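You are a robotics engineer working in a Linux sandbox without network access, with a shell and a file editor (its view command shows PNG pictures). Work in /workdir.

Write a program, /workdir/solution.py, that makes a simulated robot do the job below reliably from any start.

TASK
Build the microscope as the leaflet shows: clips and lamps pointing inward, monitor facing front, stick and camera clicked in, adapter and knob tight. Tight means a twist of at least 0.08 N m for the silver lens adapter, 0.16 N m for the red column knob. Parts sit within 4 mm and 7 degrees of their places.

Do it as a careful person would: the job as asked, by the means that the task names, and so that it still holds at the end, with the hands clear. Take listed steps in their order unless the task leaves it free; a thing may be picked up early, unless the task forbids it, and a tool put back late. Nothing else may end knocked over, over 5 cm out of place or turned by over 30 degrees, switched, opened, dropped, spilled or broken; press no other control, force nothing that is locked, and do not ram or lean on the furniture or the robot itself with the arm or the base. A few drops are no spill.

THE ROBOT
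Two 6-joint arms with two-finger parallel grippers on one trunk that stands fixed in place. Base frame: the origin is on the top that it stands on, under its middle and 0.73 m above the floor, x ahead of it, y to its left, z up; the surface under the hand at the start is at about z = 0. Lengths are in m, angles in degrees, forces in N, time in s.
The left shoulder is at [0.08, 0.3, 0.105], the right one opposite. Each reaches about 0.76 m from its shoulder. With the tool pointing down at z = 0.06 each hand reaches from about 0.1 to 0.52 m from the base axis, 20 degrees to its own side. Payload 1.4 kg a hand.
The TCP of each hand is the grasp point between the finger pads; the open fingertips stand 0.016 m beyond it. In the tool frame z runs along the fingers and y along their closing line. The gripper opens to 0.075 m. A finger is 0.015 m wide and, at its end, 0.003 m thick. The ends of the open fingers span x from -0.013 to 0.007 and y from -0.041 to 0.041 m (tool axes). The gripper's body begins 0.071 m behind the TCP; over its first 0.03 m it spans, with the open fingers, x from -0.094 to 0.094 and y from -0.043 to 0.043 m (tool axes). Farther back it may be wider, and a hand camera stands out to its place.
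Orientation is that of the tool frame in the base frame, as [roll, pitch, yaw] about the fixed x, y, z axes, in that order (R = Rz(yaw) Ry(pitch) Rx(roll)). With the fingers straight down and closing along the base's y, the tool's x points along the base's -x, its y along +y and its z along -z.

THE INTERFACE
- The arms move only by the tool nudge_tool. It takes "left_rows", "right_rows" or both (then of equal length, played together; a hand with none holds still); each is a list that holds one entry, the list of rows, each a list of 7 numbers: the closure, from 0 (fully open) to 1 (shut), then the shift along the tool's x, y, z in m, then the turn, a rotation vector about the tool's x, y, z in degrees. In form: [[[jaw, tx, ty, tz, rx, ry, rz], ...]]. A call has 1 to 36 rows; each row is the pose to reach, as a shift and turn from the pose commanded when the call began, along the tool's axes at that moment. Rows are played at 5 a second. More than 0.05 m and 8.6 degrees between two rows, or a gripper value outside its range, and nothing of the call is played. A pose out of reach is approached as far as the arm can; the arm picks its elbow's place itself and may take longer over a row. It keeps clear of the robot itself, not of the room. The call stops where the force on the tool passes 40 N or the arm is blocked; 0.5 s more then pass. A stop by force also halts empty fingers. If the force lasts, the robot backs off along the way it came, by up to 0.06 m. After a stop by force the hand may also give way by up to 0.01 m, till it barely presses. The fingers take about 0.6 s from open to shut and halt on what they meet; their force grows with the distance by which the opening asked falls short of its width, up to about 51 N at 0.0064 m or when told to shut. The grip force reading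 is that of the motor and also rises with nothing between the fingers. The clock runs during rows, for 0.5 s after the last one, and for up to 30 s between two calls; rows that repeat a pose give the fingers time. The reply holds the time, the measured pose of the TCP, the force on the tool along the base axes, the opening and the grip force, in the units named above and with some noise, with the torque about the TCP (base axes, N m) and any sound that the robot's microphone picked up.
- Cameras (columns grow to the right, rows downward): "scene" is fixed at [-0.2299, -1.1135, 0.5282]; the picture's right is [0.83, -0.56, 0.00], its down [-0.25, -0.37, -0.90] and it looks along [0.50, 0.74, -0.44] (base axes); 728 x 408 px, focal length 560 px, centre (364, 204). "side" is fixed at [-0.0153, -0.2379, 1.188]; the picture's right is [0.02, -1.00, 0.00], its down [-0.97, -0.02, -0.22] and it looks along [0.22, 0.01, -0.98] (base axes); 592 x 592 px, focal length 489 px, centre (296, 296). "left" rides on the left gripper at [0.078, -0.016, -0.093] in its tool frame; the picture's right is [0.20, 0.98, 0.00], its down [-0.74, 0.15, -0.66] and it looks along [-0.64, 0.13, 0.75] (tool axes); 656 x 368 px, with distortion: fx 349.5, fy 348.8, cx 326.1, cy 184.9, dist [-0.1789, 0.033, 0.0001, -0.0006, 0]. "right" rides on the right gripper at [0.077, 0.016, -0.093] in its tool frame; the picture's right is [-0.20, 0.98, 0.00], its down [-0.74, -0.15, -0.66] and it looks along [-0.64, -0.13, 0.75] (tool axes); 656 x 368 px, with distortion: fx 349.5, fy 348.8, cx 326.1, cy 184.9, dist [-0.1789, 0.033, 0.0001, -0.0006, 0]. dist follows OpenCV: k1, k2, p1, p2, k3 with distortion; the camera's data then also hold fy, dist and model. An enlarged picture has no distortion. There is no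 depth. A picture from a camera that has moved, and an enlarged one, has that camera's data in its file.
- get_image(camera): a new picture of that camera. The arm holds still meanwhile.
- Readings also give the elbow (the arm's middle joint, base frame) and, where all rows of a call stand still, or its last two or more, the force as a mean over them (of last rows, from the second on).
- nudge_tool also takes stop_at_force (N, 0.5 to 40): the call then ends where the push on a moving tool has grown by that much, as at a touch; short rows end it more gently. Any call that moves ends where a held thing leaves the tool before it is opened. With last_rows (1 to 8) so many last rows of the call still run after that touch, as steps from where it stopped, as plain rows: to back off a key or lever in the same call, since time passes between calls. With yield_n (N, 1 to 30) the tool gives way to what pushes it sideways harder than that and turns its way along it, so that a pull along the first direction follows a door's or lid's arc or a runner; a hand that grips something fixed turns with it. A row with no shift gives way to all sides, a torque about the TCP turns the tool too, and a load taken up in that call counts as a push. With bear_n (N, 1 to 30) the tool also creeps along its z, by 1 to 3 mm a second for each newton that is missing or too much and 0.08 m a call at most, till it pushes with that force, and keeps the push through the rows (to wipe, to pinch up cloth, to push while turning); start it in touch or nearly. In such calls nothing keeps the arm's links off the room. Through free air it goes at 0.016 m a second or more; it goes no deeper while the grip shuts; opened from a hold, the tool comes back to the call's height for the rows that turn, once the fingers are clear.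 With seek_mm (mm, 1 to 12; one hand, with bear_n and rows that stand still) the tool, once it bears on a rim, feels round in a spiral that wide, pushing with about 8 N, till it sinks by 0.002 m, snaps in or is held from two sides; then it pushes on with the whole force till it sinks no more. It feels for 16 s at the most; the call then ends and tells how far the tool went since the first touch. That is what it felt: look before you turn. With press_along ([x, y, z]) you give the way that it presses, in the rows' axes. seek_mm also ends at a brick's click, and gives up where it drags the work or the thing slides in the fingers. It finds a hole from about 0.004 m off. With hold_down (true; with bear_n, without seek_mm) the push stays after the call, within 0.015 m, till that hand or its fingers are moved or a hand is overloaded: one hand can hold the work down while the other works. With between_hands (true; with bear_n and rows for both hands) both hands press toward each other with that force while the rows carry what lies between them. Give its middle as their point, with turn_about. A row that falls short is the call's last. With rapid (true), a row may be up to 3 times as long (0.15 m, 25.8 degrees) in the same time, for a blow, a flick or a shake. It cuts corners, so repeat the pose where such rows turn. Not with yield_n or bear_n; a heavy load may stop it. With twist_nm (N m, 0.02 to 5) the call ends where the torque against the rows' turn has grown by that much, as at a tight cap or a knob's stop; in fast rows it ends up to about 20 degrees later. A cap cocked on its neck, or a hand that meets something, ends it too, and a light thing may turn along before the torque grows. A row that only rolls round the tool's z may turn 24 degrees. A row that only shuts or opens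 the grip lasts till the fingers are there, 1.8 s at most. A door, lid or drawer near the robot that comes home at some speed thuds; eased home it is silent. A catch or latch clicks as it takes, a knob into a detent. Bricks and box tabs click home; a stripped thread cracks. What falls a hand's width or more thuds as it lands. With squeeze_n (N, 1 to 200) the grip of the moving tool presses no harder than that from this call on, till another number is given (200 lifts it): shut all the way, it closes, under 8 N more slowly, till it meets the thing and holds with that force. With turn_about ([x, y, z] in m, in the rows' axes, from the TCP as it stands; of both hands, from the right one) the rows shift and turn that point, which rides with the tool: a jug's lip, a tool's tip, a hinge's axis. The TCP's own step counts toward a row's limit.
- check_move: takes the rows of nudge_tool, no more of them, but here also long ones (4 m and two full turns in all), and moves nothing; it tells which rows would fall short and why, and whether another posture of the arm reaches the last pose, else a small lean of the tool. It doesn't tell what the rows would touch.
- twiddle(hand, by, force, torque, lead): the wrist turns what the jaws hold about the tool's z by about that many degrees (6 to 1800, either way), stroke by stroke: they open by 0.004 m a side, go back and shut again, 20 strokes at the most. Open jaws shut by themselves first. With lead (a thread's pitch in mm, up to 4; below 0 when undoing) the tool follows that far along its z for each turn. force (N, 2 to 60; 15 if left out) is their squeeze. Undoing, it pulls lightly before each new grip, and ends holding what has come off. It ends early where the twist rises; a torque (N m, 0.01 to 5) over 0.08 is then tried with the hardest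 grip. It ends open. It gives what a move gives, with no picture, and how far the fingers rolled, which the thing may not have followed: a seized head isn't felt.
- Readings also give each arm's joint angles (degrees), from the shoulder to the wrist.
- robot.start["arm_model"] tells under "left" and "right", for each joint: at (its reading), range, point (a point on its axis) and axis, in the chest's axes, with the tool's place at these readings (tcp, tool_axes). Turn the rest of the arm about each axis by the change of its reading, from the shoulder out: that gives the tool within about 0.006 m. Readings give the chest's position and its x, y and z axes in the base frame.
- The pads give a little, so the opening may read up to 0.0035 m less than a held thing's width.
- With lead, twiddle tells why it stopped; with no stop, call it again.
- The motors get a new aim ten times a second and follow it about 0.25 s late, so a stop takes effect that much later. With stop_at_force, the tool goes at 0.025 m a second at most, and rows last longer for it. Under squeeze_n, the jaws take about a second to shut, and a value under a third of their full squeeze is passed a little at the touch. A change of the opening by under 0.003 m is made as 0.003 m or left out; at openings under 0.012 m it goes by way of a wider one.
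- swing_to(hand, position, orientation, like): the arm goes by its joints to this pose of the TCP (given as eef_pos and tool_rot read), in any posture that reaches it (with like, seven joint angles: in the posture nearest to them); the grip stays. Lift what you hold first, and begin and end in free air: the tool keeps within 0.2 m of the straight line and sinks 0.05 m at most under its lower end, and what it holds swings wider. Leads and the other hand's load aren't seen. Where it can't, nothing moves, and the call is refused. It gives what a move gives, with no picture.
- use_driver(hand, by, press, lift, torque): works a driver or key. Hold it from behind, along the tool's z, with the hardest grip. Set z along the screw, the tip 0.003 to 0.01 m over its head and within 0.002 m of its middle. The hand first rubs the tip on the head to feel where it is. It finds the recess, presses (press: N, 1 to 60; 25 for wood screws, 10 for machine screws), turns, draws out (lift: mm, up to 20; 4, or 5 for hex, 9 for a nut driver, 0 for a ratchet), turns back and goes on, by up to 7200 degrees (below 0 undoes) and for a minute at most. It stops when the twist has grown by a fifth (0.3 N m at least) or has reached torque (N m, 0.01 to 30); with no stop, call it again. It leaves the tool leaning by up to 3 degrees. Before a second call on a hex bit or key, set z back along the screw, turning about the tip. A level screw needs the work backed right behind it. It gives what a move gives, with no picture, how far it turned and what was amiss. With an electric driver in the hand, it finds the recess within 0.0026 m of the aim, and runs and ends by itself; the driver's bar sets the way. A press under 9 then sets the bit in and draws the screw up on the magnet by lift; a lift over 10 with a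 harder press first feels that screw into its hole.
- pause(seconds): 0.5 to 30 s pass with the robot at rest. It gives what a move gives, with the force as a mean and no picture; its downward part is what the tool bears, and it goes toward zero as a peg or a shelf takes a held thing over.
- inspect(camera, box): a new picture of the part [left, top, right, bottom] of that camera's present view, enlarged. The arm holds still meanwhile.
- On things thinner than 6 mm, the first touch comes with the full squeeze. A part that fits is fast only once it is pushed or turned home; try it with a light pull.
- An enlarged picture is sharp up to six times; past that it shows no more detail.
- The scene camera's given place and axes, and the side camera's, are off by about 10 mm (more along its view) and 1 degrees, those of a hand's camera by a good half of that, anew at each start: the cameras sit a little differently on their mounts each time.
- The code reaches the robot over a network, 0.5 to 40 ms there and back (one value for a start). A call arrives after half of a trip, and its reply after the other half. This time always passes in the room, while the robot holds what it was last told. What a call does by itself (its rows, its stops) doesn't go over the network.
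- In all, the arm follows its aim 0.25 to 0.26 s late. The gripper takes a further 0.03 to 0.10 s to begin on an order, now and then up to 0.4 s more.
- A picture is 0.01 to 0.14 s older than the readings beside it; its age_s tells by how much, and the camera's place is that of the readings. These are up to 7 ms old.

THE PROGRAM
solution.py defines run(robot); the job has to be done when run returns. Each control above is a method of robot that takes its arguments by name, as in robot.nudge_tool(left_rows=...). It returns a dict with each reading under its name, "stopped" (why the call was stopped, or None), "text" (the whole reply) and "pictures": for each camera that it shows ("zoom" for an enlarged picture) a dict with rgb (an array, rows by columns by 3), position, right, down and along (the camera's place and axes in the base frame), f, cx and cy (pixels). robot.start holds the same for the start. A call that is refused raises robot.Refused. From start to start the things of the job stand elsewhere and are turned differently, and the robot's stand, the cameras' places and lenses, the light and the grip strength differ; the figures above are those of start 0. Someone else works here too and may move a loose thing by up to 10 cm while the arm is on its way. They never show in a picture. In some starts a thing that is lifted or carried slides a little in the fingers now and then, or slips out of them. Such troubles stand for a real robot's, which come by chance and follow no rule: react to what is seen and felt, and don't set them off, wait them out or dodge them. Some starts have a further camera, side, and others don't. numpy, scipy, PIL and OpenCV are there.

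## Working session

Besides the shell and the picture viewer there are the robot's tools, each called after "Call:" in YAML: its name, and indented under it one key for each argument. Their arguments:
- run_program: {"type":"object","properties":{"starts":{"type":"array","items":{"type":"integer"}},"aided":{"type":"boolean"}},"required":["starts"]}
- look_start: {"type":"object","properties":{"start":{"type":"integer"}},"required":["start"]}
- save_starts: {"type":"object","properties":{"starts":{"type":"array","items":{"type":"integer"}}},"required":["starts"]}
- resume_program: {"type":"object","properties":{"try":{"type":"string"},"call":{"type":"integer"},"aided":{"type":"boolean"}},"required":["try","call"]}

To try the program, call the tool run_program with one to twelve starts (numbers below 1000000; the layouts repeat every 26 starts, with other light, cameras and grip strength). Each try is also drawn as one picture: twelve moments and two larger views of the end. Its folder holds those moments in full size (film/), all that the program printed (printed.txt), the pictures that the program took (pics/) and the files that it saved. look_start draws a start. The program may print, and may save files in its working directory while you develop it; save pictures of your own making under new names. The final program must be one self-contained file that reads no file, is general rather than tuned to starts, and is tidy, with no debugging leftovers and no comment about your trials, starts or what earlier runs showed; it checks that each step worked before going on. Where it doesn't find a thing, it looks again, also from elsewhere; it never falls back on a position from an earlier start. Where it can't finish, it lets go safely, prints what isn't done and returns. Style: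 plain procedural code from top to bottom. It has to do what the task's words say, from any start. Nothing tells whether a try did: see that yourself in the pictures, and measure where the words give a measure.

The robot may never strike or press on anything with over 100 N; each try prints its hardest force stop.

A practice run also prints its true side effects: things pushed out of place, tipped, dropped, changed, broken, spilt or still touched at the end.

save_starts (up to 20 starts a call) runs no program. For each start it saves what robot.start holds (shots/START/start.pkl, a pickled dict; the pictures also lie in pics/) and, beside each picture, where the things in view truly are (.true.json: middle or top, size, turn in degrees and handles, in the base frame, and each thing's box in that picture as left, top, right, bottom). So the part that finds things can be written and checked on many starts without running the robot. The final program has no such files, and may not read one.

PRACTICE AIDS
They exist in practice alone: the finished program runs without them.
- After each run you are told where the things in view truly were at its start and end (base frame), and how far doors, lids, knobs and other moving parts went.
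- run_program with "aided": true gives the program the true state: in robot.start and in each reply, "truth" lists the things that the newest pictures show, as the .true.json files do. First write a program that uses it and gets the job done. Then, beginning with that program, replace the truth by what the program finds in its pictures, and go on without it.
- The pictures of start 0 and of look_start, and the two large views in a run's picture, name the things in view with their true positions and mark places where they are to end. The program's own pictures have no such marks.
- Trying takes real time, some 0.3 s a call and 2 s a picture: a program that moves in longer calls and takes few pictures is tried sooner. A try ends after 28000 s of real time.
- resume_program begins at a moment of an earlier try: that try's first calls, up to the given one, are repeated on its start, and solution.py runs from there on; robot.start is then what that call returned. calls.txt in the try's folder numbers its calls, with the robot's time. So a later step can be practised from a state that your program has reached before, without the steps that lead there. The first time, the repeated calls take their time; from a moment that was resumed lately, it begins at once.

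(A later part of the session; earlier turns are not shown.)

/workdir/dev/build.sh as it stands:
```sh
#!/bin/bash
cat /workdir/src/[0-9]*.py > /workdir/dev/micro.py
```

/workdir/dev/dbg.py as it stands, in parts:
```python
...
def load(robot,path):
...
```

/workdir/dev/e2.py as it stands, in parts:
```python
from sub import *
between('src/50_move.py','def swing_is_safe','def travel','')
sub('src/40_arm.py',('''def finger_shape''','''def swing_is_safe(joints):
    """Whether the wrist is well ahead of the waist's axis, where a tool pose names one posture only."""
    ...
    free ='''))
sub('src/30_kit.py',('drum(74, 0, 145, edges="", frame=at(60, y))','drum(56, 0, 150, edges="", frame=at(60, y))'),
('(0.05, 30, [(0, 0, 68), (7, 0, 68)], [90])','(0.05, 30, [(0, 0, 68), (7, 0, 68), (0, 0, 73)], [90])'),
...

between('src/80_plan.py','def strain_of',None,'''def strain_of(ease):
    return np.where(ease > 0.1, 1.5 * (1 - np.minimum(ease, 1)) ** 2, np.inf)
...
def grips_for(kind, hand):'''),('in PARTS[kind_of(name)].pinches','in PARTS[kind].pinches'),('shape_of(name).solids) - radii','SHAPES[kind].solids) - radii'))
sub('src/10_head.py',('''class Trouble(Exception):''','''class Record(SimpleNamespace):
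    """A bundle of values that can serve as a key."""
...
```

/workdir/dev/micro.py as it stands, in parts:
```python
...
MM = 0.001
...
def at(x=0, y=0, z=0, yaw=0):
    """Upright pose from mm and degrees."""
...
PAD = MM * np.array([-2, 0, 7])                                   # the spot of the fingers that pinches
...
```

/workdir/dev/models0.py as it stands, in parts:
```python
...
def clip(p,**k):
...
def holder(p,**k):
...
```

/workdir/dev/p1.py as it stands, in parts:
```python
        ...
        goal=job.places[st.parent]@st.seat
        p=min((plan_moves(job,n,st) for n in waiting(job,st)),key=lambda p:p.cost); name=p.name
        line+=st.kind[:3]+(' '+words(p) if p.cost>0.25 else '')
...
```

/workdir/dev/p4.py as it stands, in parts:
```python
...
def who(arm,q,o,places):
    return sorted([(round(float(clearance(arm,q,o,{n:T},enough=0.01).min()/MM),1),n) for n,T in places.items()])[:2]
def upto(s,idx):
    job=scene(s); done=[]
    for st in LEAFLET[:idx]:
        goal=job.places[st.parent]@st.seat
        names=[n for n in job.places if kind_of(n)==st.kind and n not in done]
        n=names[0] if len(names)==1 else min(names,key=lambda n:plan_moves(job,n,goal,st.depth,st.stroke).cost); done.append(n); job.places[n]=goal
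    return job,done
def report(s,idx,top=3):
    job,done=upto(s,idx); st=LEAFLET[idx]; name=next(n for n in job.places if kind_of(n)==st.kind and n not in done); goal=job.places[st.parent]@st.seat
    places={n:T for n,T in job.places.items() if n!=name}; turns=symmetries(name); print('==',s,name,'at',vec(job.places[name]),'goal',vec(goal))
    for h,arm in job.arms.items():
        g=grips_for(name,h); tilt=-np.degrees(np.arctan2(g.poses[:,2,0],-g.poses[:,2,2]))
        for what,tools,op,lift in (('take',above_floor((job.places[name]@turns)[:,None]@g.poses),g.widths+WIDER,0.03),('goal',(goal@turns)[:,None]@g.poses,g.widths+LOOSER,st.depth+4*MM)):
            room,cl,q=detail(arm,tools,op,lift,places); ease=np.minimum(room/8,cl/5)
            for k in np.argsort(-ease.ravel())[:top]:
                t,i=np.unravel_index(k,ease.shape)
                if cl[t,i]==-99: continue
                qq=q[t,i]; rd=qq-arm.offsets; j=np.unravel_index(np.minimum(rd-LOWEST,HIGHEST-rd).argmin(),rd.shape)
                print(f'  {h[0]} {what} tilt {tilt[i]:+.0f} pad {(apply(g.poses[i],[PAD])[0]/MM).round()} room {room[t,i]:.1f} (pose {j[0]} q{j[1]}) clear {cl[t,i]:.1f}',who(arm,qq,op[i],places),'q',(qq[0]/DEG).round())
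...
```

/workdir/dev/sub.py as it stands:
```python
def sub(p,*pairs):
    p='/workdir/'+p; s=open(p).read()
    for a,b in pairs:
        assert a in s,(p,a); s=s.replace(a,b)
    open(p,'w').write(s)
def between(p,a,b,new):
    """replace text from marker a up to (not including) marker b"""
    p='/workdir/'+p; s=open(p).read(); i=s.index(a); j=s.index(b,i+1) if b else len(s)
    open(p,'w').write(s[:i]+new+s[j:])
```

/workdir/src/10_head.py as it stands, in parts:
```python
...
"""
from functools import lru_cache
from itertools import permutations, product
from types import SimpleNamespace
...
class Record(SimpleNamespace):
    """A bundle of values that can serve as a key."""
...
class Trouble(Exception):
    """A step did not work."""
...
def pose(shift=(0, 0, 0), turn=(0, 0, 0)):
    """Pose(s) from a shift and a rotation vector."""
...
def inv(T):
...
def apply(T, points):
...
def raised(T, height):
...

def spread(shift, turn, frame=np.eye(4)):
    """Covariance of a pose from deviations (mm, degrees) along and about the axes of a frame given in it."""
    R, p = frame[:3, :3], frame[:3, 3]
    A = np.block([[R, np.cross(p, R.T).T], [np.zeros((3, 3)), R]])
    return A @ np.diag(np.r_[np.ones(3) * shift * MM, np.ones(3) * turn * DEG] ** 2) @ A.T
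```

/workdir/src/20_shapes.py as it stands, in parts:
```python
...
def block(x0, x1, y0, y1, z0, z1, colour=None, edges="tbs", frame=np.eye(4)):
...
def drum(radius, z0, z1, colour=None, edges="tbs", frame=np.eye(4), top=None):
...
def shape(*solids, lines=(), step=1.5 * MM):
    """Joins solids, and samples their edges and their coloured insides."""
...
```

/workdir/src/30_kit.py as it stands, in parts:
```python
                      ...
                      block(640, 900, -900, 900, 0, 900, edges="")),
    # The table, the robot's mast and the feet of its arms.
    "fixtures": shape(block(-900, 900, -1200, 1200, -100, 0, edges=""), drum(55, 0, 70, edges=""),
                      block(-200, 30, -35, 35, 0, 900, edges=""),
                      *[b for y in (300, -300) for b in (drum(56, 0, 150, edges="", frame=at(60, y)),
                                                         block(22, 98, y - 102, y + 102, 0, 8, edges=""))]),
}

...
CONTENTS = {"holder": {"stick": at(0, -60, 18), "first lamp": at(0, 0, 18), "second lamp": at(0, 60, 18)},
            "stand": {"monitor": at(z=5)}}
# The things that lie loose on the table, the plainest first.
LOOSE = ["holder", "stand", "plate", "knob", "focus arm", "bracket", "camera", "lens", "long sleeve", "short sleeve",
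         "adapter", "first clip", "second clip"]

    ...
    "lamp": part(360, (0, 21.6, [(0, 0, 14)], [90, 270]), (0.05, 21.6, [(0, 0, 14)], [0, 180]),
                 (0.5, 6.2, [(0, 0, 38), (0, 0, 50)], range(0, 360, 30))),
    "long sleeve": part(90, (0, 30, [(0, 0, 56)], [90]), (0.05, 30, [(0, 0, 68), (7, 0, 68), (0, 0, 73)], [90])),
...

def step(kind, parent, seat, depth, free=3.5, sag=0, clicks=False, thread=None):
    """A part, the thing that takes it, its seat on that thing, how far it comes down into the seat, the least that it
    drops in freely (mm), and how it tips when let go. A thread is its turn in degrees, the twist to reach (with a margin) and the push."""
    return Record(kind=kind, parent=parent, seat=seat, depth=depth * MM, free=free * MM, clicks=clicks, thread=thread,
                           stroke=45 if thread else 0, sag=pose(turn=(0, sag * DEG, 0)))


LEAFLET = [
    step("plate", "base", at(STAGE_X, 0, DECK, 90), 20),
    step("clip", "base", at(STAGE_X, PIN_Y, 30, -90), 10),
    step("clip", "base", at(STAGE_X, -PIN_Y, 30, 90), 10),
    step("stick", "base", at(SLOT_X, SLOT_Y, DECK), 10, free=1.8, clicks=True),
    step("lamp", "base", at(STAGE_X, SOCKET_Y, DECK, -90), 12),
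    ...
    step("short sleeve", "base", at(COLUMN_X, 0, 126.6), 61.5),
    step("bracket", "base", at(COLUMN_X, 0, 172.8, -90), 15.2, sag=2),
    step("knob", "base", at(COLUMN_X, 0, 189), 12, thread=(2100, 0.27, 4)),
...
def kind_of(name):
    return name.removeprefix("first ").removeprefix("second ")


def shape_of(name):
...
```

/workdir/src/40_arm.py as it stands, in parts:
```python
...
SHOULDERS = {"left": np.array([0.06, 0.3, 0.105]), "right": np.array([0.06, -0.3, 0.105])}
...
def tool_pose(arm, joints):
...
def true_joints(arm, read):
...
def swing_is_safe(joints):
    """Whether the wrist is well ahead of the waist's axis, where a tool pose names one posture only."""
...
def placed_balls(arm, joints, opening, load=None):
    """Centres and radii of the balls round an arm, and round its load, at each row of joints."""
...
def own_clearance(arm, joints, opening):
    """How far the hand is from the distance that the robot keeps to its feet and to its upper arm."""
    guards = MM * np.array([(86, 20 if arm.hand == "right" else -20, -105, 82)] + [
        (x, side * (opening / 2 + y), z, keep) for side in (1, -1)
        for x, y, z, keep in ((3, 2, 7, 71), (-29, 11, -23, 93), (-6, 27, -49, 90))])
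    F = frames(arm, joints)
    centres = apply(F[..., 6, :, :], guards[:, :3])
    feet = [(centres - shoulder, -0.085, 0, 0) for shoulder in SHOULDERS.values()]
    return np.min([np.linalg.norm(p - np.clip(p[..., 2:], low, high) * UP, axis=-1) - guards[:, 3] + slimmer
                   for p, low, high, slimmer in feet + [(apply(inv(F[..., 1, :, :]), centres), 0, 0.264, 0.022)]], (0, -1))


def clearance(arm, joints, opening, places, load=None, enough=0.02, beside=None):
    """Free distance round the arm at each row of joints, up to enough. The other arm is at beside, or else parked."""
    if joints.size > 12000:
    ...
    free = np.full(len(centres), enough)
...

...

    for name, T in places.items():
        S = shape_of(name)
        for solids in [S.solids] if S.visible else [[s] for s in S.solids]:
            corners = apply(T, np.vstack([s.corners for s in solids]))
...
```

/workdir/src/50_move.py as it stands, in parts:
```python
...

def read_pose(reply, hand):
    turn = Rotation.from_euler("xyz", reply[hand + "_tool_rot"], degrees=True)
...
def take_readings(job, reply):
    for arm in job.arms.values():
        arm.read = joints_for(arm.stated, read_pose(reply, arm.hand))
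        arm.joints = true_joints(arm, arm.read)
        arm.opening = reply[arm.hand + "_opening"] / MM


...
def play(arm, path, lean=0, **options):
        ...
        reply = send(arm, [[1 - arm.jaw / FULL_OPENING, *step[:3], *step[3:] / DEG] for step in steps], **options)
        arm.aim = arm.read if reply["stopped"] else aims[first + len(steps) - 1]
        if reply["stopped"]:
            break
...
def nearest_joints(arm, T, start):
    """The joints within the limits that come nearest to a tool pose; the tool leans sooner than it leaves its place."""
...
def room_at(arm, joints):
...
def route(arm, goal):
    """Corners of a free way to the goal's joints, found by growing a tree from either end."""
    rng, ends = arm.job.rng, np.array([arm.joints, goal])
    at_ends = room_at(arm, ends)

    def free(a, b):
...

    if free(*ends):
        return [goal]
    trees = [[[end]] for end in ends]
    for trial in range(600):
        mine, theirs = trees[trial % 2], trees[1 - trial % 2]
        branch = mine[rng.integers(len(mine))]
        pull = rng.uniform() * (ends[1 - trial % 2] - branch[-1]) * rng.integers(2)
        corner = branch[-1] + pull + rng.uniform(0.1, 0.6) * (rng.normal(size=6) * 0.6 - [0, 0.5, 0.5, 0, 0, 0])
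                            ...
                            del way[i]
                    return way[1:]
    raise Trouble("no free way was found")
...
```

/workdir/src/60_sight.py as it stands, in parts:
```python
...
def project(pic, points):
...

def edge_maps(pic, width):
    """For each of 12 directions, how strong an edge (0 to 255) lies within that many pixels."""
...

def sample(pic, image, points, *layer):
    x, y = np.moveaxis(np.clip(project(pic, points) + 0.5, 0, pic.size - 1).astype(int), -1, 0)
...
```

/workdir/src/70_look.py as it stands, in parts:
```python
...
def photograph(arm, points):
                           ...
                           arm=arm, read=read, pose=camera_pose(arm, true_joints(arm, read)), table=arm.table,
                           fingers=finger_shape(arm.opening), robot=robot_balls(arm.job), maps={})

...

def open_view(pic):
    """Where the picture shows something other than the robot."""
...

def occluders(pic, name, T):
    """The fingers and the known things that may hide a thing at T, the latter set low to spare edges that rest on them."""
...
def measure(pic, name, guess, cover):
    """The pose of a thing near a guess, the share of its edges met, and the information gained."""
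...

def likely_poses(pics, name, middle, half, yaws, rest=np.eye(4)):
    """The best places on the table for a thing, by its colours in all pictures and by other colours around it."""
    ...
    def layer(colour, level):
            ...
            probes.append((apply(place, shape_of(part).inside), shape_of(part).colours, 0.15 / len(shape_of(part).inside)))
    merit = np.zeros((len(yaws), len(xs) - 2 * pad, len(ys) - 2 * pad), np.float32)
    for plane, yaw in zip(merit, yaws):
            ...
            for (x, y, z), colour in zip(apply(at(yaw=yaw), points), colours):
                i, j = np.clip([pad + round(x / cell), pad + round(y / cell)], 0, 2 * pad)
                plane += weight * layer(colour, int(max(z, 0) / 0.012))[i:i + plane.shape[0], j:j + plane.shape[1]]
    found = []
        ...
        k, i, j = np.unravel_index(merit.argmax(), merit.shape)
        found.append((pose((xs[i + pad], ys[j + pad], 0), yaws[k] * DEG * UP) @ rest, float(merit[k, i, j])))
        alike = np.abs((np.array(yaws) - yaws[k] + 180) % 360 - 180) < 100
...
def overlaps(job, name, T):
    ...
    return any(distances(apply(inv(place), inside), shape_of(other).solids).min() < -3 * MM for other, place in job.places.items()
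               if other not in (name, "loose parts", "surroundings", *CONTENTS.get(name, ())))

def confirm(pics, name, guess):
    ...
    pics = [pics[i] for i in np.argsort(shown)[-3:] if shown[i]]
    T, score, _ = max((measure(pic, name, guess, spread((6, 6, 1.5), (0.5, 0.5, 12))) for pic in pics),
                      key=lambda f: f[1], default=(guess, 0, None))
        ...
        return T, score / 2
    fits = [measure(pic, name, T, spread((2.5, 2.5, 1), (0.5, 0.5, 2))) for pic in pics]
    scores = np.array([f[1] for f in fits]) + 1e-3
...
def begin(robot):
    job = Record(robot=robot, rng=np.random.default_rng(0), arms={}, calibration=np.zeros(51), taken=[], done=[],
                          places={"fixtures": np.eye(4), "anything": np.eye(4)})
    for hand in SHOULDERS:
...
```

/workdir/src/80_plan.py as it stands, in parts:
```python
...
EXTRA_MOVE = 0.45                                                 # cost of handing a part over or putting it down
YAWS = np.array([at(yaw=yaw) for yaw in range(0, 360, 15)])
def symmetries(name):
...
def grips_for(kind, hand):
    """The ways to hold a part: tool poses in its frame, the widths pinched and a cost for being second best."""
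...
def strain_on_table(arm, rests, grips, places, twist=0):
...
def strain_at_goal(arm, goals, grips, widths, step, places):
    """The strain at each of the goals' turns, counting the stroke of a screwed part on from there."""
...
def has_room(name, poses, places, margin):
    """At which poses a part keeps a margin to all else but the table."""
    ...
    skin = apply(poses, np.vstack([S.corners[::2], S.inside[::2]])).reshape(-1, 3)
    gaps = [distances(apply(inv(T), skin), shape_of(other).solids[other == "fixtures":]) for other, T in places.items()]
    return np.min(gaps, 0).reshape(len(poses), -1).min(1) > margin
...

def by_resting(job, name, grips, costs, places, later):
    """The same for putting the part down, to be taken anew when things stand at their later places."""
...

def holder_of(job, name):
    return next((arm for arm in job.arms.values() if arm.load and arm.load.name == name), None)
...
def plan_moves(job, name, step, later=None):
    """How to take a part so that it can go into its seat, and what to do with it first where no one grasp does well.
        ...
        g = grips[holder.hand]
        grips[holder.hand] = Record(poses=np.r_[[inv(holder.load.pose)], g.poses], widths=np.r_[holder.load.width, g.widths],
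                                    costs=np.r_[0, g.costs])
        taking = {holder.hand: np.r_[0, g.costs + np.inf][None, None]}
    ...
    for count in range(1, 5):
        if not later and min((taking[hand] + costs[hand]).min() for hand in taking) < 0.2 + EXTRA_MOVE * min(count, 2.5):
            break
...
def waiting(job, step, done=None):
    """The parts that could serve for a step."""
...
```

```bash
cd /workdir/dev; python3 - <<'E'
from sub import *
sub('dev/p4.py',("plan_moves(job,n,goal,st.depth,st.stroke)","plan_moves(job,n,st)"),("grips_for(name,h)","grips_for(kind_of(name),h)"),
("return sorted([(round(float(clearance(arm,q,o,{n:T},enough=0.01).min()/MM),1),n) for n,T in places.items()])[:2]",
"own=m.own_clearance; v=round(float(own(arm,q,o).min()/MM),1); m.own_clearance=lambda *a:1; r=sorted([(v,'own')]+[(round(float(clearance(arm,q,o,{n:T},enough=0.01).min()/MM),1),n) for n,T in places.items()])[:2]; m.own_clearance=own; return r"))
E
python3 p4.py 15:6 10:2 18:8 7:2 18:5 | grep -v "^  l take.*clear 10.0"
```

```text
== 15 long sleeve at [ 399. -144.    0.   -0.   -0.  -97.] goal [ 333.29 -315.63   20.      0.      0.     -0.24]
  l goal tilt +78 pad [ 0.  0. 73.] room 7.4 (pose 5 q2) clear 1.7 [(1.7, 'holder'), (7.0, 'base')] q [ -59.   50.  -16. -110.   31.    7.]
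  l goal tilt +78 pad [ 7.  0. 68.] room 3.8 (pose 5 q2) clear -1.6 [(-1.6, 'base'), (-1.5, 'holder')] q [ -59.   52.  -18. -110.   30.    7.]
  l goal tilt +78 pad [ 0.  0. 68.] room 10.3 (pose 5 q2) clear -2.8 [(-2.8, 'holder'), (4.7, 'base')] q [ -59.   50.  -16. -111.   31.    7.]
  r take tilt +18 pad [ 0.  0. 73.] room 19.6 (pose 2 q3) clear 10.0 [(10.0, 'adapter'), (10.0, 'base')] q [ 23.  19.   2. -30. -16. -59.]
  r take tilt +24 pad [ 0.  0. 73.] room 23.3 (pose 2 q3) clear 10.0 [(10.0, 'adapter'), (10.0, 'base')] q [ 20.  16.   6. -34. -21. -61.]
  r take tilt +24 pad [ 7.  0. 68.] room 24.7 (pose 2 q3) clear 10.0 [(10.0, 'adapter'), (10.0, 'base')] q [ 21.  17.   6. -35. -21. -59.]
  r goal tilt +54 pad [ 0.  0. 73.] room 21.2 (pose 0 q2) clear 1.5 [(1.5, 'fixtures'), (6.8, 'base')] q [ -5. -40.  62. -75.  -4.  -3.]
  r goal tilt +54 pad [ 0.  0. 68.] room 20.1 (pose 0 q2) clear 1.4 [(1.4, 'fixtures'), (4.8, 'base')] q [ -5. -40.  63. -77.  -4.  -3.]
  r goal tilt +48 pad [ 0.  0. 73.] room 27.0 (pose 0 q2) clear -0.7 [(-0.7, 'base'), (7.9, 'fixtures')] q [ -5. -35.  56. -69.  -4.  -3.]
== 10 first clip at [121.2 244.4   0.   -0.   -0.  -91. ] goal [ 293.02 -110.32   30.      0.      0.     89.88]
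  l take tilt -42 pad [ 0.  0. 12.] room 8.6 (pose 2 q3) clear -13.1 [(-13.1, 'own'), (-3.7, 'fixtures')] q [-54.  19.  42. -20.  -4.   5.]
  l take tilt -48 pad [ 0.  0. 12.] room 8.7 (pose 2 q3) clear -15.1 [(-15.1, 'fixtures'), (-14.4, 'own')] q [-75.  23.  44. -20. -12.  11.]
  l take tilt -42 pad [ 0.  0. 12.] room 10.6 (pose 2 q3) clear -16.8 [(-16.8, 'own'), (-3.7, 'fixtures')] q [-74.  16.  46. -22. -11.  13.]
  l goal tilt +18 pad [ 0.  0. 13.] room 24.1 (pose 2 q3) clear 6.4 [(6.4, 'plate'), (10.0, 'adapter')] q [-61.  40. -22. -33.  -9. -30.]
  l goal tilt +18 pad [ 0.  0. 13.] room 13.2 (pose 2 q3) clear 6.4 [(6.4, 'plate'), (10.0, 'adapter')] q [-59.  43. -29. -23.  16.  60.]
  l goal tilt +18 pad [ 0.  0. 13.] room 24.2 (pose 2 q3) clear 6.4 [(6.4, 'plate'), (10.0, 'adapter')] q [-60.  40. -22. -33.   9.  29.]
  r take tilt +48 pad [ 0.  0. 14.] room 15.7 (pose 5 q2) clear -7.1 [(-7.1, 'own'), (4.1, 'fixtures')] q [ 73.  58. -40. -32. -46. -69.]
  r take tilt +54 pad [ 0.  0. 13.] room 51.2 (pose 2 q4) clear -10.3 [(-10.3, 'fixtures'), (-6.3, 'own')] q [ 75.  38.   3. -85. -34. -29.]
  r take tilt +54 pad [ 0.  0. 13.] room 22.7 (pose 5 q2) clear -10.3 [(-10.3, 'fixtures'), (-2.9, 'own')] q [ 72.  56. -35. -38. -52. -69.]
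  r goal tilt +18 pad [ 0.  0. 13.] room 38.7 (pose 2 q3) clear 6.4 [(6.4, 'plate'), (10.0, 'adapter')] q [ 40.   1.  31. -50.   3.   9.]
  r goal tilt +18 pad [ 0.  0. 13.] room 37.6 (pose 2 q3) clear 6.4 [(6.4, 'plate'), (10.0, 'adapter')] q [ 38.   1.  30. -49.  -7. -21.]
  r goal tilt +18 pad [ 0.  0. 13.] room 25.3 (pose 2 q3) clear 6.4 [(6.4, 'plate'), (8.9, 'base')] q [ 42.   6.  25. -37.  17.  71.]
== 18 lens at [ 165. -323.    0.    0.    0.  -90.] goal [293.44 -66.65  69.4    0.     0.     0.07]
  l take tilt +72 pad [ 0.  0. 78.] room 13.5 (pose 5 q2) clear 1.0 [(1.0, 'own'), (10.0, 'adapter')] q [-68.  60. -43. -67.  61.  37.]
  l take tilt +78 pad [ 0.  0. 78.] room 18.9 (pose 2 q4) clear -0.7 [(-0.7, 'fixtures'), (3.8, 'own')] q [-67.  58. -32. -86.  65.  27.]
  l take tilt +78 pad [ 0.  0. 78.] room 34.7 (pose 2 q4) clear -8.0 [(-8.0, 'own'), (-6.6, 'base')] q [ -69.   48.  -11. -109.   49.   14.]
  l goal tilt +90 pad [ 0.  0. 78.] room 18.1 (pose 2 q2) clear 10.0 [(10.0, 'adapter'), (10.0, 'base')] q [ -47.    1.   58. -149.   28.    0.]
  l goal tilt +84 pad [ 0.  0. 78.] room 23.1 (pose 2 q2) clear 10.0 [(10.0, 'adapter'), (10.0, 'base')] q [ -47.   -3.   54. -134.   28.    3.]
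  l goal tilt +78 pad [ 0.  0. 78.] room 29.2 (pose 2 q2) clear 10.0 [(10.0, 'adapter'), (10.0, 'base')] q [ -48.   -5.   49. -120.   26.    6.]
  r take tilt +6 pad [ 0.  0. 78.] room 7.3 (pose 2 q3) clear 3.8 [(3.8, 'own'), (6.7, 'fixtures')] q [-16. -34.  47. -18.   1.  14.]
  r take tilt +0 pad [ 0.  0. 78.] room 5.8 (pose 2 q3) clear 5.8 [(5.8, 'own'), (10.0, 'adapter')] q [-17. -28.  45. -17.   0.  13.]
  r take tilt +0 pad [ 0.  0. 78.] room 5.4 (pose 2 q3) clear 8.9 [(8.9, 'own'), (10.0, 'adapter')] q [-21. -29.  45. -16.   0.  24.]
  r goal tilt +78 pad [ 0.  0. 78.] room 21.2 (pose 1 q2) clear 10.0 [(10.0, 'adapter'), (10.0, 'base')] q [  22.  -26.   62. -106.  -51.  -15.]
  r goal tilt +72 pad [ 0.  0. 78.] room 27.7 (pose 0 q2) clear 10.0 [(10.0, 'adapter'), (10.0, 'base')] q [ 24. -26.  55. -92. -48. -21.]
  r goal tilt +36 pad [ 0.  0. 78.] room 24.9 (pose 5 q3) clear 10.0 [(10.0, 'adapter'), (10.0, 'base')] q [ 38.  -8.  19. -42. -21. -32.]
== 7 second clip at [280.44  36.11   0.     0.     0.   -77.  ] goal [ 241.69 -369.25   30.      0.      0.     90.02]
  l take tilt +12 pad [ 0.  0. 12.] room 35.4 (pose 2 q3) clear 6.4 [(6.4, 'fixtures'), (7.4, 'surroundings')] q [-50.  18.  18. -46.  -6. -32.]
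  l take tilt +6 pad [ 0.  0. 11.] room 29.0 (pose 2 q3) clear 6.3 [(6.3, 'fixtures'), (10.0, 'adapter')] q [-48.  22.  12. -39.  -3. -31.]
  l take tilt +0 pad [ 0.  0. 11.] room 22.4 (pose 2 q3) clear 6.2 [(6.2, 'fixtures'), (10.0, 'adapter')] q [-47.  27.   5. -33.  -0. -30.]
  l goal tilt +60 pad [ 0.  0. 13.] room 16.0 (pose 5 q2) clear -6.5 [(-6.5, 'base'), (4.6, 'plate')] q [-78.  63. -44. -77. -16.  -9.]
  l goal tilt +66 pad [ 0.  0. 13.] room 29.9 (pose 5 q2) clear -9.3 [(-9.3, 'fixtures'), (-8.9, 'base')] q [-79.  59. -32. -92. -17.  -8.]
  l goal tilt +60 pad [ 0.  0. 13.] room 15.7 (pose 5 q2) clear -14.9 [(-14.9, 'base'), (4.6, 'plate')] q [-71.  63. -45. -77.  16.  10.]
  r take tilt +36 pad [ 0.  0. 14.] room 50.8 (pose 2 q2) clear 6.0 [(6.0, 'fixtures'), (10.0, 'adapter')] q [ 59.  12.  31. -78.  10.  13.]
  r take tilt -6 pad [ 0.  0. 11.] room 15.0 (pose 2 q3) clear 5.9 [(5.9, 'fixtures'), (8.4, 'surroundings')] q [ 49.  38. -10. -25.  -5.  66.]
  r take tilt +42 pad [ 0.  0. 14.] room 43.1 (pose 2 q2) clear 5.7 [(5.7, 'fixtures'), (10.0, 'adapter')] q [ 60.   9.  38. -88.  12.  13.]
  r goal tilt +18 pad [ 0.  0. 13.] room 25.6 (pose 2 q3) clear 6.4 [(6.4, 'plate'), (10.0, 'adapter')] q [-24. -21.  48. -38. -15. -53.]
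  r goal tilt +18 pad [ 0.  0. 13.] room 28.0 (pose 2 q3) clear 6.4 [(6.4, 'plate'), (10.0, 'adapter')] q [-18. -22.  49. -41.  12.  40.]
  r goal tilt +18 pad [ 0.  0. 13.] room 18.0 (pose 2 q3) clear 6.4 [(6.4, 'plate'), (10.0, 'adapter')] q [-25. -16.  45. -30. -18. -85.]
== 18 second lamp at [366.5  248.82  18.     0.     0.     1.  ] goal [ 292.94 -146.65   20.      0.      0.     90.07]
  l goal tilt -42 pad [ 0.  0. 38.] room 12.6 (pose 0 q5) clear 10.0 [(10.0, 'adapter'), (10.0, 'base')] q [-79.  43. -14. -39. -41. 104.]
  l goal tilt +18 pad [ 0.  0. 14.] room 20.0 (pose 2 q3) clear 7.8 [(7.8, 'base'), (9.5, 'first lamp')] q [-62.  49. -36. -29.   8.  27.]
  l goal tilt +18 pad [ 0.  0. 50.] room 8.9 (pose 2 q3) clear 10.0 [(10.0, 'adapter'), (10.0, 'base')] q [-62.  50. -47. -19.   8.  27.]
  r take tilt +66 pad [ 0.  0. 50.] room 46.2 (pose 5 q2) clear 10.0 [(10.0, 'adapter'), (10.0, 'base')] q [ 69.  45. -13. -93.  34.  17.]
  r take tilt +54 pad [ 0.  0. 38.] room 26.3 (pose 5 q2) clear 10.0 [(10.0, 'adapter'), (10.0, 'base')] q [ 67.  51. -31. -68.  28.  23.]
  r take tilt +60 pad [ 0.  0. 38.] room 38.5 (pose 5 q2) clear 10.0 [(10.0, 'adapter'), (10.0, 'base')] q [ 68.  48. -20. -82.  31.  21.]
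  r goal tilt +36 pad [ 0.  0. 50.] room 28.5 (pose 2 q3) clear 10.0 [(10.0, 'adapter'), (10.0, 'base')] q [ 20.  -8.  35. -42. -34. -66.]
  r goal tilt +30 pad [ 0.  0. 50.] room 27.1 (pose 2 q3) clear 10.0 [(10.0, 'adapter'), (10.0, 'base')] q [ 24.  -6.  32. -39. -27. -63.]
  r goal tilt +42 pad [ 0.  0. 50.] room 29.4 (pose 2 q3) clear 10.0 [(10.0, 'adapter'), (10.0, 'base')] q [ 16.  -8.  38. -44. -40. -68.]
```

```bash
cd /workdir/dev; python3 - <<'E'
from sub import *
sub('src/30_kit.py',('drum(56, 0, 150, edges="", frame=at(60, y))','drum(52, 0, 140, edges="", frame=at(60, y))'))
E
sh build.sh; cat > p5.py <<'E'
from p4 import *
job,done=upto(18,5); st=LEAFLET[5]; name=[n for n in waiting(job,st,done)][0]; places={n:T for n,T in job.places.items() if n!=name}
for h,arm in job.arms.items():
    g=grips_for('lamp',h); tilt=-np.degrees(np.arctan2(g.poses[:,2,0],-g.poses[:,2,2])); az=np.degrees(np.arctan2(g.poses[:,1,1],g.poses[:,0,1])).round()%360; z=(apply(g.poses,[PAD])[:,0,2]/MM).round()
    goal=strain_at_goal(arm,(job.places['base']@st.seat)[None],g.poses,g.widths,st,places)[0]; take=strain_on_table(arm,job.places[name][None],g,places)[0]
    for zz in np.unique(z):
        for a in np.unique(az):
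            s=(z==zz)&(az==a)
            if s.any() and (zz<30 or zz>45): print(h,zz,a,'all',tilt[s].min().round(),tilt[s].max().round(),s.sum(),'take',tilt[s&(take<0.5)].round().astype(int),'goal',tilt[s&(goal<0.5)].round().astype(int))
E
python3 p5.py
```

```text
left 14.0 0.0 all -102.0 102.0 20 take [-24 -30 -36] goal []
left 14.0 90.0 all -102.0 102.0 35 take [ 54  48  42  36  30  24  18  12   6   0  -6 -12 -18] goal []
left 14.0 180.0 all -102.0 102.0 20 take [] goal [-24 -30 -36 -42]
left 14.0 270.0 all -102.0 102.0 35 take [] goal [18]
left 50.0 0.0 all -90.0 -84.0 2 take [] goal []
left 50.0 30.0 all 96.0 102.0 2 take [] goal []
left 50.0 60.0 all 66.0 102.0 7 take [72 66] goal []
left 50.0 90.0 all -90.0 102.0 15 take [72 66 60 54 48 42 36 30] goal []
left 50.0 120.0 all 66.0 102.0 7 take [72 66] goal []
left 50.0 150.0 all 96.0 102.0 2 take [] goal []
left 50.0 180.0 all -90.0 -84.0 2 take [] goal []
left 50.0 210.0 all -96.0 -42.0 10 take [] goal []
left 50.0 240.0 all -96.0 -12.0 15 take [] goal []
left 50.0 270.0 all -90.0 18.0 19 take [] goal [18]
left 50.0 300.0 all -96.0 -12.0 15 take [] goal []
left 50.0 330.0 all -96.0 -42.0 10 take [-42 -48] goal []
right 14.0 0.0 all -102.0 102.0 20 take [] goal [-24]
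right 14.0 90.0 all -102.0 102.0 35 take [] goal [ 54  48  42  36  30  24  18 -18]
right 14.0 180.0 all -102.0 102.0 20 take [] goal []
right 14.0 270.0 all -102.0 102.0 35 take [] goal [ -6 -12 -18 -24 -30 -36]
right 50.0 0.0 all -90.0 -84.0 2 take [] goal []
right 50.0 30.0 all 96.0 102.0 2 take [] goal []
right 50.0 60.0 all 66.0 102.0 7 take [] goal []
right 50.0 90.0 all -90.0 102.0 15 take [] goal [66 60 54 48 42 36 30]
right 50.0 120.0 all 66.0 102.0 7 take [72 66] goal []
right 50.0 150.0 all 96.0 102.0 2 take [] goal []
right 50.0 180.0 all -90.0 -84.0 2 take [] goal []
right 50.0 210.0 all -96.0 -42.0 10 take [] goal []
right 50.0 240.0 all -96.0 -12.0 15 take [] goal []
right 50.0 270.0 all -90.0 18.0 19 take [] goal [ -6 -12 -18 -24 -30 -36 -42 -48 -54]
right 50.0 300.0 all -96.0 -12.0 15 take [] goal [-12 -18 -24 -30 -36 -42 -48 -54 -60]
right 50.0 330.0 all -96.0 -42.0 10 take [] goal []
```

```bash
cd /workdir/dev; cat > e3.py <<'E'
from sub import *
# --- kit
sub('src/30_kit.py',('''    # The table, the robot's mast and the feet of its arms.
    "fixtures": shape(block(-900, 900, -1200, 1200, -100, 0, edges=""), drum(55, 0, 70, edges=""),
                      block(-200, 30, -35, 35, 0, 900, edges=""),
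                      *[b for y in (300, -300) for b in (drum(52, 0, 140, edges="", frame=at(60, y)),
                                                         block(22, 98, y - 102, y + 102, 0, 8, edges=""))]),
''','''    "table": shape(block(-900, 900, -1200, 1200, -100, 0, edges="")),
    # The robot's own mast, and an arm's foot below its shoulder.
    "mast": shape(drum(55, 0, 70, edges=""), block(-200, 30, -35, 35, 0, 900, edges="")),
    "foot": shape(drum(52, -105, 35, edges=""), block(-38, 38, -102, 102, -105, -97, edges="")),
'''),
('(0.5, 6.2, [(0, 0, 38), (0, 0, 50)], range(0, 360, 30))','(0.8, 6.2, [(0, 0, 45)], [90, 270])'),
('''    return name.removeprefix("first ").removeprefix("second ")''','''    return re.sub("^(first|second|left|right) ", "", name)'''),
('15.2, sag=2)','15.2, sag=2.5)'),
('''            "stand": {"monitor": at(z=5)}}
''','''            "stand": {"monitor": at(z=5)}}
# The parts that stand on a peg, and the steps by which they can be turned in the holder.
PEGS = {"stick": 180, "lamp": 90}
'''),('}\n\ndef step(','}\n\n\ndef step('))
sub('src/10_head.py',('from functools import lru_cache','import re\nfrom functools import lru_cache'),
('''def spread(shift''','''def level_frame(T):
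    """The base's axes at a pose's origin, given in that pose's frame."""
    return inv(T) @ pose(T[:3, 3])


def spread(shift'''))
sub('src/40_arm.py',('feet = [(centres - shoulder, -0.085, 0, 0) for shoulder in SHOULDERS.values()]','feet = [(centres - either.foot[:3, 3], -0.085, 0, 0) for either in arm.job.arms.values()]'))
# --- moving
sub('src/50_move.py',('''    """Corners of a free way to the goal's joints, found by growing a tree from either end."""
    rng, ends = arm.job.rng, np.array([arm.joints, goal])
    at_ends = room_at(arm, ends)
''','''    """Corners of a free way to the goal's joints, well over the table, found by growing a tree from either end."""
    if not np.isfinite(goal).all():
        raise Trouble("a pose is out of reach")
    rng, ends = arm.job.rng, np.array([arm.joints, goal])
    at_ends = room_at(arm, ends)
'''),('''    if free(*ends):
        return [goal]
    trees = [[[end]] for end in ends]
''','''    def above(end):
        centres, radii = placed_balls(arm, end, arm.opening, arm.load)
        missing = CRUISING_HEIGHT - (centres[:, 2] - radii).min()
        higher = nearest_joints(arm, raised(tool_pose(arm, end), missing), end) if missing > 0.01 else end
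        return [end, higher] if missing > 0.01 and swing_is_safe(higher) and free(end, higher) else [end]

    leaving, arriving = above(ends[0]), above(ends[1])[::-1]
    if free(leaving[-1], arriving[0]):
        return leaving[1:] + arriving
    trees = [[leaving[-1:]], [arriving[:1]]]
'''),('(ends[1 - trial % 2] - branch[-1])','(theirs[0][0] - branch[-1])'),('                    return way[1:]','                    return leaving[1:] + way[1:-1] + arriving'),
('''def read_pose''','''CRUISING_HEIGHT = 0.11                                            # over the tallest loose part


def read_pose'''))
# --- sight: caches
between('src/60_sight.py','def edge_maps','def sample','''@lru_cache(16)
def edge_maps(pic, width):
    """For each of 12 directions, how strong an edge (0 to 255) lies within that many pixels."""
    if width:
        box = np.ones((width + 1, width + 1))
        return np.array([cv2.blur(cv2.dilate(m, box), box.shape) for m in edge_maps(pic, 0)])
    gx, gy = (cv2.Sobel(pic.soft, -1, dx, 1 - dx, scale=0.25) for dx in (1, 0))
    xx, xy, yy = (cv2.blur(m.mean(2), (3, 3)) for m in (gx * gx, gx * gy, gy * gy))
    power = (xx + yy) / (2 + 0.05 * pic.soft.mean(2)) ** 2
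    ways = [(float(np.cos(a)), float(np.sin(a))) for a in np.arange(12) * np.pi / 12]
    shares = np.array([(xx * c * c + 2 * xy * c * s + yy * s * s) / (xx + yy + 1e-6) for c, s in ways])
    return np.clip(255 * shares ** 6 * power / (power + 4), 0, 255).astype(np.uint8)


@lru_cache(64)
def colour_map(pic, colour):
    """How well each pixel suits a colour, judged against the table's. Anything but table earns half marks."""
    ratio = np.log((pic.soft + 4) / (pic.table + 4)).astype(np.float32)
    light, red, blue = ratio.mean(2), ratio[..., 0] - ratio[..., 1], ratio[..., 2] - ratio[..., 1]
    table = np.hypot(red, blue) < 0.07
    light -= np.median(light[table]) if table.mean() > 0.05 else 0
    thing = np.maximum((red + blue - 0.14 + 0.13 * np.maximum(-0.55 - light, 0)) / 0.035, (np.abs(red - blue) - 0.3) / 0.06)
    grey = [thing, (0.5 - red) / 0.1, (0.45 - np.abs(blue - red)) / 0.1]
    tests = {"any": [thing], "grey": grey, "dark": [thing, (-0.3 - light) / 0.15], "pale": grey + [(light + 0.45) / 0.15],
             "blue": [(blue - red - 0.45) / 0.12], "red": [(red - 0.75) / 0.12, (blue + 0.15) / 0.1],
             "wood": [(red - 0.35) / 0.07, (-0.1 - blue) / 0.07]}[colour]
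    return 0.5 + 0.25 * (np.tanh(thing / 2) + np.tanh(np.min(tests, 0) / 2))


''')
between('src/70_look.py','def open_view','def occluders','''@lru_cache(48)
def open_view(pic):
    """Where the picture shows something other than the robot."""
    mask = np.ones(pic.size[::-1], np.uint8)
    for centre, radius in zip(apply(inv(pic.pose), pic.robot[:, :3]), pic.robot[:, 3] + 2 * MM):
        if centre[2] > 2.5 * radius and np.abs(centre[:2]).max() < 1.5 * centre[2]:
            cv2.circle(mask, project(pic, centre).astype(int).tolist(), int(radius * pic.f / centre[2]), 0, -1)
    return mask


''')
between('src/70_look.py','def likely_poses','    S = shape_of(name)\n    corners, inside','''CELL, RIM = 3 * MM, 50                                            # a map's cell, and the cells of its border


def map_axes(middle, half):
    return [m + CELL * np.arange(-int(h / CELL) - RIM, int(h / CELL) + RIM) for m, h in zip(middle, half)]


@lru_cache(64)
def colour_layer(pics, middle, half, colour, level):
    """A map of how well a level plane over the table suits a colour in all pictures."""
    xs, ys = map_axes(middle, half)
    grid = np.stack(np.broadcast_arrays(xs[:, None], ys, 0.012 * level + 0.003), -1)
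    total, weight = 0, np.float32(0.2)
    for pic in pics:
        pixels = project(pic, apply(inv(pic.pose), grid)).astype(np.float32)
        seen = cv2.remap(open_view(pic), pixels, None, cv2.INTER_NEAREST)
        total, weight = total + seen * cv2.remap(colour_map(pic, colour), pixels, None, cv2.INTER_LINEAR), weight + seen
    return total / weight


def likely_poses(pics, name, middle, half, yaws, rest=np.eye(4)):
    """The best places on the table for a thing, by its colours in all pictures and by other colours around it."""
    xs, ys = map_axes(middle, half)
''')
sub('src/70_look.py',('2 * pad, len(ys) - 2 * pad','2 * RIM, len(ys) - 2 * RIM'),('[pad + round(x / cell), pad + round(y / cell)], 0, 2 * pad','[RIM + round(x / CELL), RIM + round(y / CELL)], 0, 2 * RIM'),
('''                plane += weight * layer(colour, int(max(z, 0) / 0.012))[i:i + plane.shape[0], j:j + plane.shape[1]]''',
'''                layer = colour_layer(tuple(pics), tuple(middle), half, colour, int(max(z, 0) / 0.012))
                plane += weight * layer[i:i + plane.shape[0], j:j + plane.shape[1]]'''),
('xs[i + pad], ys[j + pad]','xs[i + RIM], ys[j + RIM]'),(', maps={})',')'),
('''    for arm in job.arms.values():
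        arm.joints = true_joints(arm, arm.read)


def note''','''    for arm in job.arms.values():
        arm.joints, job.places[arm.hand + " foot"] = true_joints(arm, arm.read), arm.foot


def note'''),
('places={"fixtures": np.eye(4), "anything": np.eye(4)})','places={name: np.eye(4) for name in ("table", "mast", "anything")})'),
('''        arm.aim = arm.read
    return job''','''        arm.aim, job.places[arm.hand + " foot"] = arm.read, arm.foot
    return job'''),
('if other not in (name, "loose parts", "surroundings", *CONTENTS.get(name, ())))','if other not in (name, "loose parts", "surroundings", *CONTENTS.get(name, ())))'),
('measure(pic, name, guess, spread((6, 6, 1.5), (0.5, 0.5, 12)))','measure(pic, name, guess, spread((6, 6, 1.5), (0.5, 0.5, 12), level_frame(guess)))'),
('spread((2.5, 2.5, 1), (0.5, 0.5, 2)))','spread((2.5, 2.5, 1), (0.5, 0.5, 2), level_frame(T)))'))
# --- plan
sub('src/80_plan.py',('shape_of(other).solids[other == "fixtures":]) for other, T in places.items()]','shape_of(other).solids) for other, T in places.items() if other != "table"]'),
('< 0.2 + EXTRA_MOVE * min(count, 2.5):','< 0.2 + EXTRA_MOVE * (1 if count < 3 else 2.6):'),
('''        grips[holder.hand] = Record(poses=np.r_[[inv(holder.load.pose)], g.poses], widths=np.r_[holder.load.width, g.widths],
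                                    costs=np.r_[0, g.costs])''','''        grips[holder.hand] = Record(poses=np.r_[[holder.load.grip], g.poses], widths=np.r_[holder.load.width, g.widths],
                                    costs=np.r_[0, g.costs])'''))
between('src/80_plan.py','def by_resting','def holder_of','''def resting_places(job, name, places):
    """Up to ten spots where a part can stand, each as its poses at all yaws and which of them are free."""
    if kind_of(name) in PEGS:
        return [(places["holder"] @ CONTENTS["holder"][name] @ YAWS, np.arange(0, 360, 15) % PEGS[kind_of(name)] == 0)]
    spots = [job.places[name][:3, 3] * (1, 1, 0), *job.rng.uniform((0.18, -0.65, 0), (0.45, 0.6, 0), (150, 3))]
    options = ((pose(spot) @ YAWS, has_room(name, pose(spot) @ YAWS, places, 0.025)) for spot in spots)
    return list(islice((option for option in options if option[1].mean() > 0.25), 10))


def by_resting(job, name, grips, costs, places, later):
    """The same for putting the part down, to be taken anew when things stand at their later places."""
    found = {hand: (np.full(len(g.poses), np.inf), np.full(len(g.poses), None)) for hand, g in grips.items()}
    alike = len(symmetries(name))
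    for rests, free in resting_places(job, name, places):
        retaking = {hand: strain_on_table(job.arms[hand], rests, g, later) for hand, g in grips.items()}
        after = np.min([(retaking[hand] + costs[hand] + g.costs / 5).min(1) for hand, g in grips.items()], 0)
        after = np.where(free, np.tile(after.reshape(alike, -1).min(0), alike), np.inf)
        for hand, (best, moves) in found.items():
            putting = retaking[hand] if later is places else strain_on_table(job.arms[hand], rests, grips[hand], places)
            total = putting + after[:, None] + EXTRA_MOVE
            for i in np.flatnonzero(total.min(0) < best):
                best[i], moves[i] = total[:, i].min(), Record(taker=None, place=rests[total[:, i].argmin()])
    return found


''')
sub('src/10_head.py',('import permutations, product','import islice, permutations, product'))
E
python3 e3.py; sh build.sh; (python3 p1.py 0 1 2 3 4 5 6 7 8 9 10 11 12 > /workdir/tmp/pa.txt 2>&1 &  python3 p1.py 13 14 15 16 17 18 19 20 21 22 23 24 25 > /workdir/tmp/pb.txt 2>&1; wait); cat /workdir/tmp/pa.txt /workdir/tmp/pb.txt
```

```text
 0 pla|cli|cli|sti|lam|lam|lon|foc|len|ada|cam|sho|bra 0.59 r+0>l+90|kno|mon 1.10 r+66_ 0.66 r+6>l+96| 39 237
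 1 pla|cli|cli|sti|lam|lam|lon|foc|len|ada|cam|sho|bra 0.35 r+42|kno|mon| 14 237
 2 pla|cli|cli|sti|lam|lam|lon|foc|len|ada|[mon 1.11 r+48_]cam|sho|bra 0.59 r+0>l+90|kno|mon 0.65 r+0>l+96| 39 280
 3 pla|cli|cli|sti|lam|lam|lon|foc|len|ada|cam|sho|bra 0.59 r+12>l+84|kno|mon 1.10 r+36_ 0.66 r+6>l+96| 36 280
 4 pla|cli|cli|sti|lam|lam|lon|foc|len|ada|cam|sho|bra 0.59 r+0>l+90|kno|mon 1.10 r+30_ 0.66 r+6>l+96| 37 290
 5 pla|cli|cli|sti|lam|lam|lon|foc|len|ada|cam|sho|bra 0.68 r-6>l+72|kno|mon 1.09 r+30_ 0.64 r+12>l+84| 34 290
 6 pla|cli|cli 0.59 r-24|sti|lam|lam|lon|foc|len|ada|cam|sho|bra 0.59 r+0>l+90|kno|mon 1.10 r+30_ 0.66 r+6>l+96| 38 290
 7 pla|cli|cli 0.46 l+0_ 0.00 r+0|sti|lam|lam|lon|foc|len|[bra 1.09 r+0_]ada|cam|sho|bra 0.58 r+18>l+78|kno|mon 1.10 r+36_ 0.65 r+0>l+96| 60 290
 8 pla|cli|cli|sti|lam|lam|lon|foc|len|ada|cam|sho|bra 0.59 r+0>l+90|kno|mon 1.10 r+30_ 0.66 r+6>l+96| 40 297
 9 pla|cli|cli|sti|lam|lam|lon|foc|len|ada|cam|sho|bra 0.58 r-12>l+72|kno|mon 1.09 r+24_ 0.66 r+6>l+96| 43 297
10 pla|cli|cli inf l+102|sti|lam|lam 0.47 l+0_ 0.02 l+18|lon|foc|len|ada|cam|sho|bra|kno|mon 0.54 r+30_ 0.08 l+66| 62 297
11 pla|cli|cli|sti|lam|lam|lon|foc|len|ada|cam|sho|bra 0.59 r+0>l+90|kno|mon 1.85 r-60~7_ 1.02 r+0>l+102| 50 297
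12 pla|cli|cli|sti|lam|lam|lon|foc|len|ada|cam|sho|bra 0.58 r+18>l+78|kno|mon 1.10 r+36_ 0.66 r+6>l+96| 38 297
13 pla|cli|cli|sti|lam|lam|lon|foc|len|ada|cam|sho|bra 0.58 r-12>l+72|kno|mon 1.46 r+66~7_ 0.65 r+0>l+96| 60 240
14 pla|cli|cli 0.46 l+6_ 0.00 r+0|sti|lam|lam|lon|foc|len|ada|cam|sho|bra 0.59 r+18>l+78|kno|mon 1.83 r+72~14_ 0.65 r+0>l+96| 54 241
15 pla|cli|cli|sti|lam|lam|lon|foc|len|ada|cam|sho|bra 0.59 r+0>l+90|kno|mon 1.10 r+30_ 0.66 r+6>l+96| 40 283
16 pla|cli|cli|sti|lam|lam|lon|foc|len|ada|cam|sho|bra 0.58 r+18>l+78|kno|mon 1.13 r+42_ 0.66 r+6>l+96| 41 283
17 pla|cli|cli 0.46 r+30_ 0.00 r+0|sti|lam|lam|lon|foc|len|ada|cam|sho|bra 0.59 r+0>l+90|kno|mon 1.12 r+36_ 0.64 r+0>l+90| 41 290
18 pla|cli|cli|sti|lam|lam 0.47 l+0_ 0.02 l+18|lon|foc|len 0.64 r-30|ada|cam|sho|bra|kno|mon 0.53 r+24_ 0.08 l+66| 23 290
19 pla|cli|cli|sti|lam|lam|lon|foc 0.50 r+0_ 0.05 r+42|len|ada|cam|sho|bra 0.59 r+0>l+90|kno|mon 1.10 r+42_ 0.65 r+0>l+96| 33 290
20 pla|cli|cli|sti|lam|lam 0.50 l+6_ 0.05 r+42|lon|foc|len|ada|cam|sho|bra|kno|mon 0.54 r+48_ 0.08 l+66| 22 290
21 pla|cli|cli|sti|lam|lam 0.46 l+0_ 0.01 l+12|lon|foc|len 0.47 r+0_ 0.02 r+18|ada|cam|sho|bra 0.44 r+30|kno|mon 0.63 r-6>l+72| 18 290
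22 pla|cli|cli|sti|lam|lam|lon 0.52 r+0_ 0.07 r+60|foc|len|ada|cam|sho|bra 0.63 r+24>l+96|kno|mon 1.10 r+66_ 0.64 r+0>l+90| 31 299
23 pla|cli|cli|sti|lam|lam|lon 0.35 r+54|foc 0.50 r+0_ 0.05 r+42|len|ada|cam|sho|bra 0.59 r+0>l+90|kno|mon 1.47 r+72~7_ 0.65 r+0>l+90| 52 299
24 pla|cli|cli|sti|lam|lam|lon|foc|len|ada|cam|sho|bra 0.64 r+12>l+78|kno|mon 1.10 r+42_ 0.66 r+6>l+96| 39 299
25 pla|cli|cli 0.47 r+36_ 0.00 r+0|sti|lam|lam|lon|foc|len|ada|cam|sho|bra 0.60 r+6>l+96|kno|mon 1.10 r+42_ 0.65 r+0>l+96| 42 299
```

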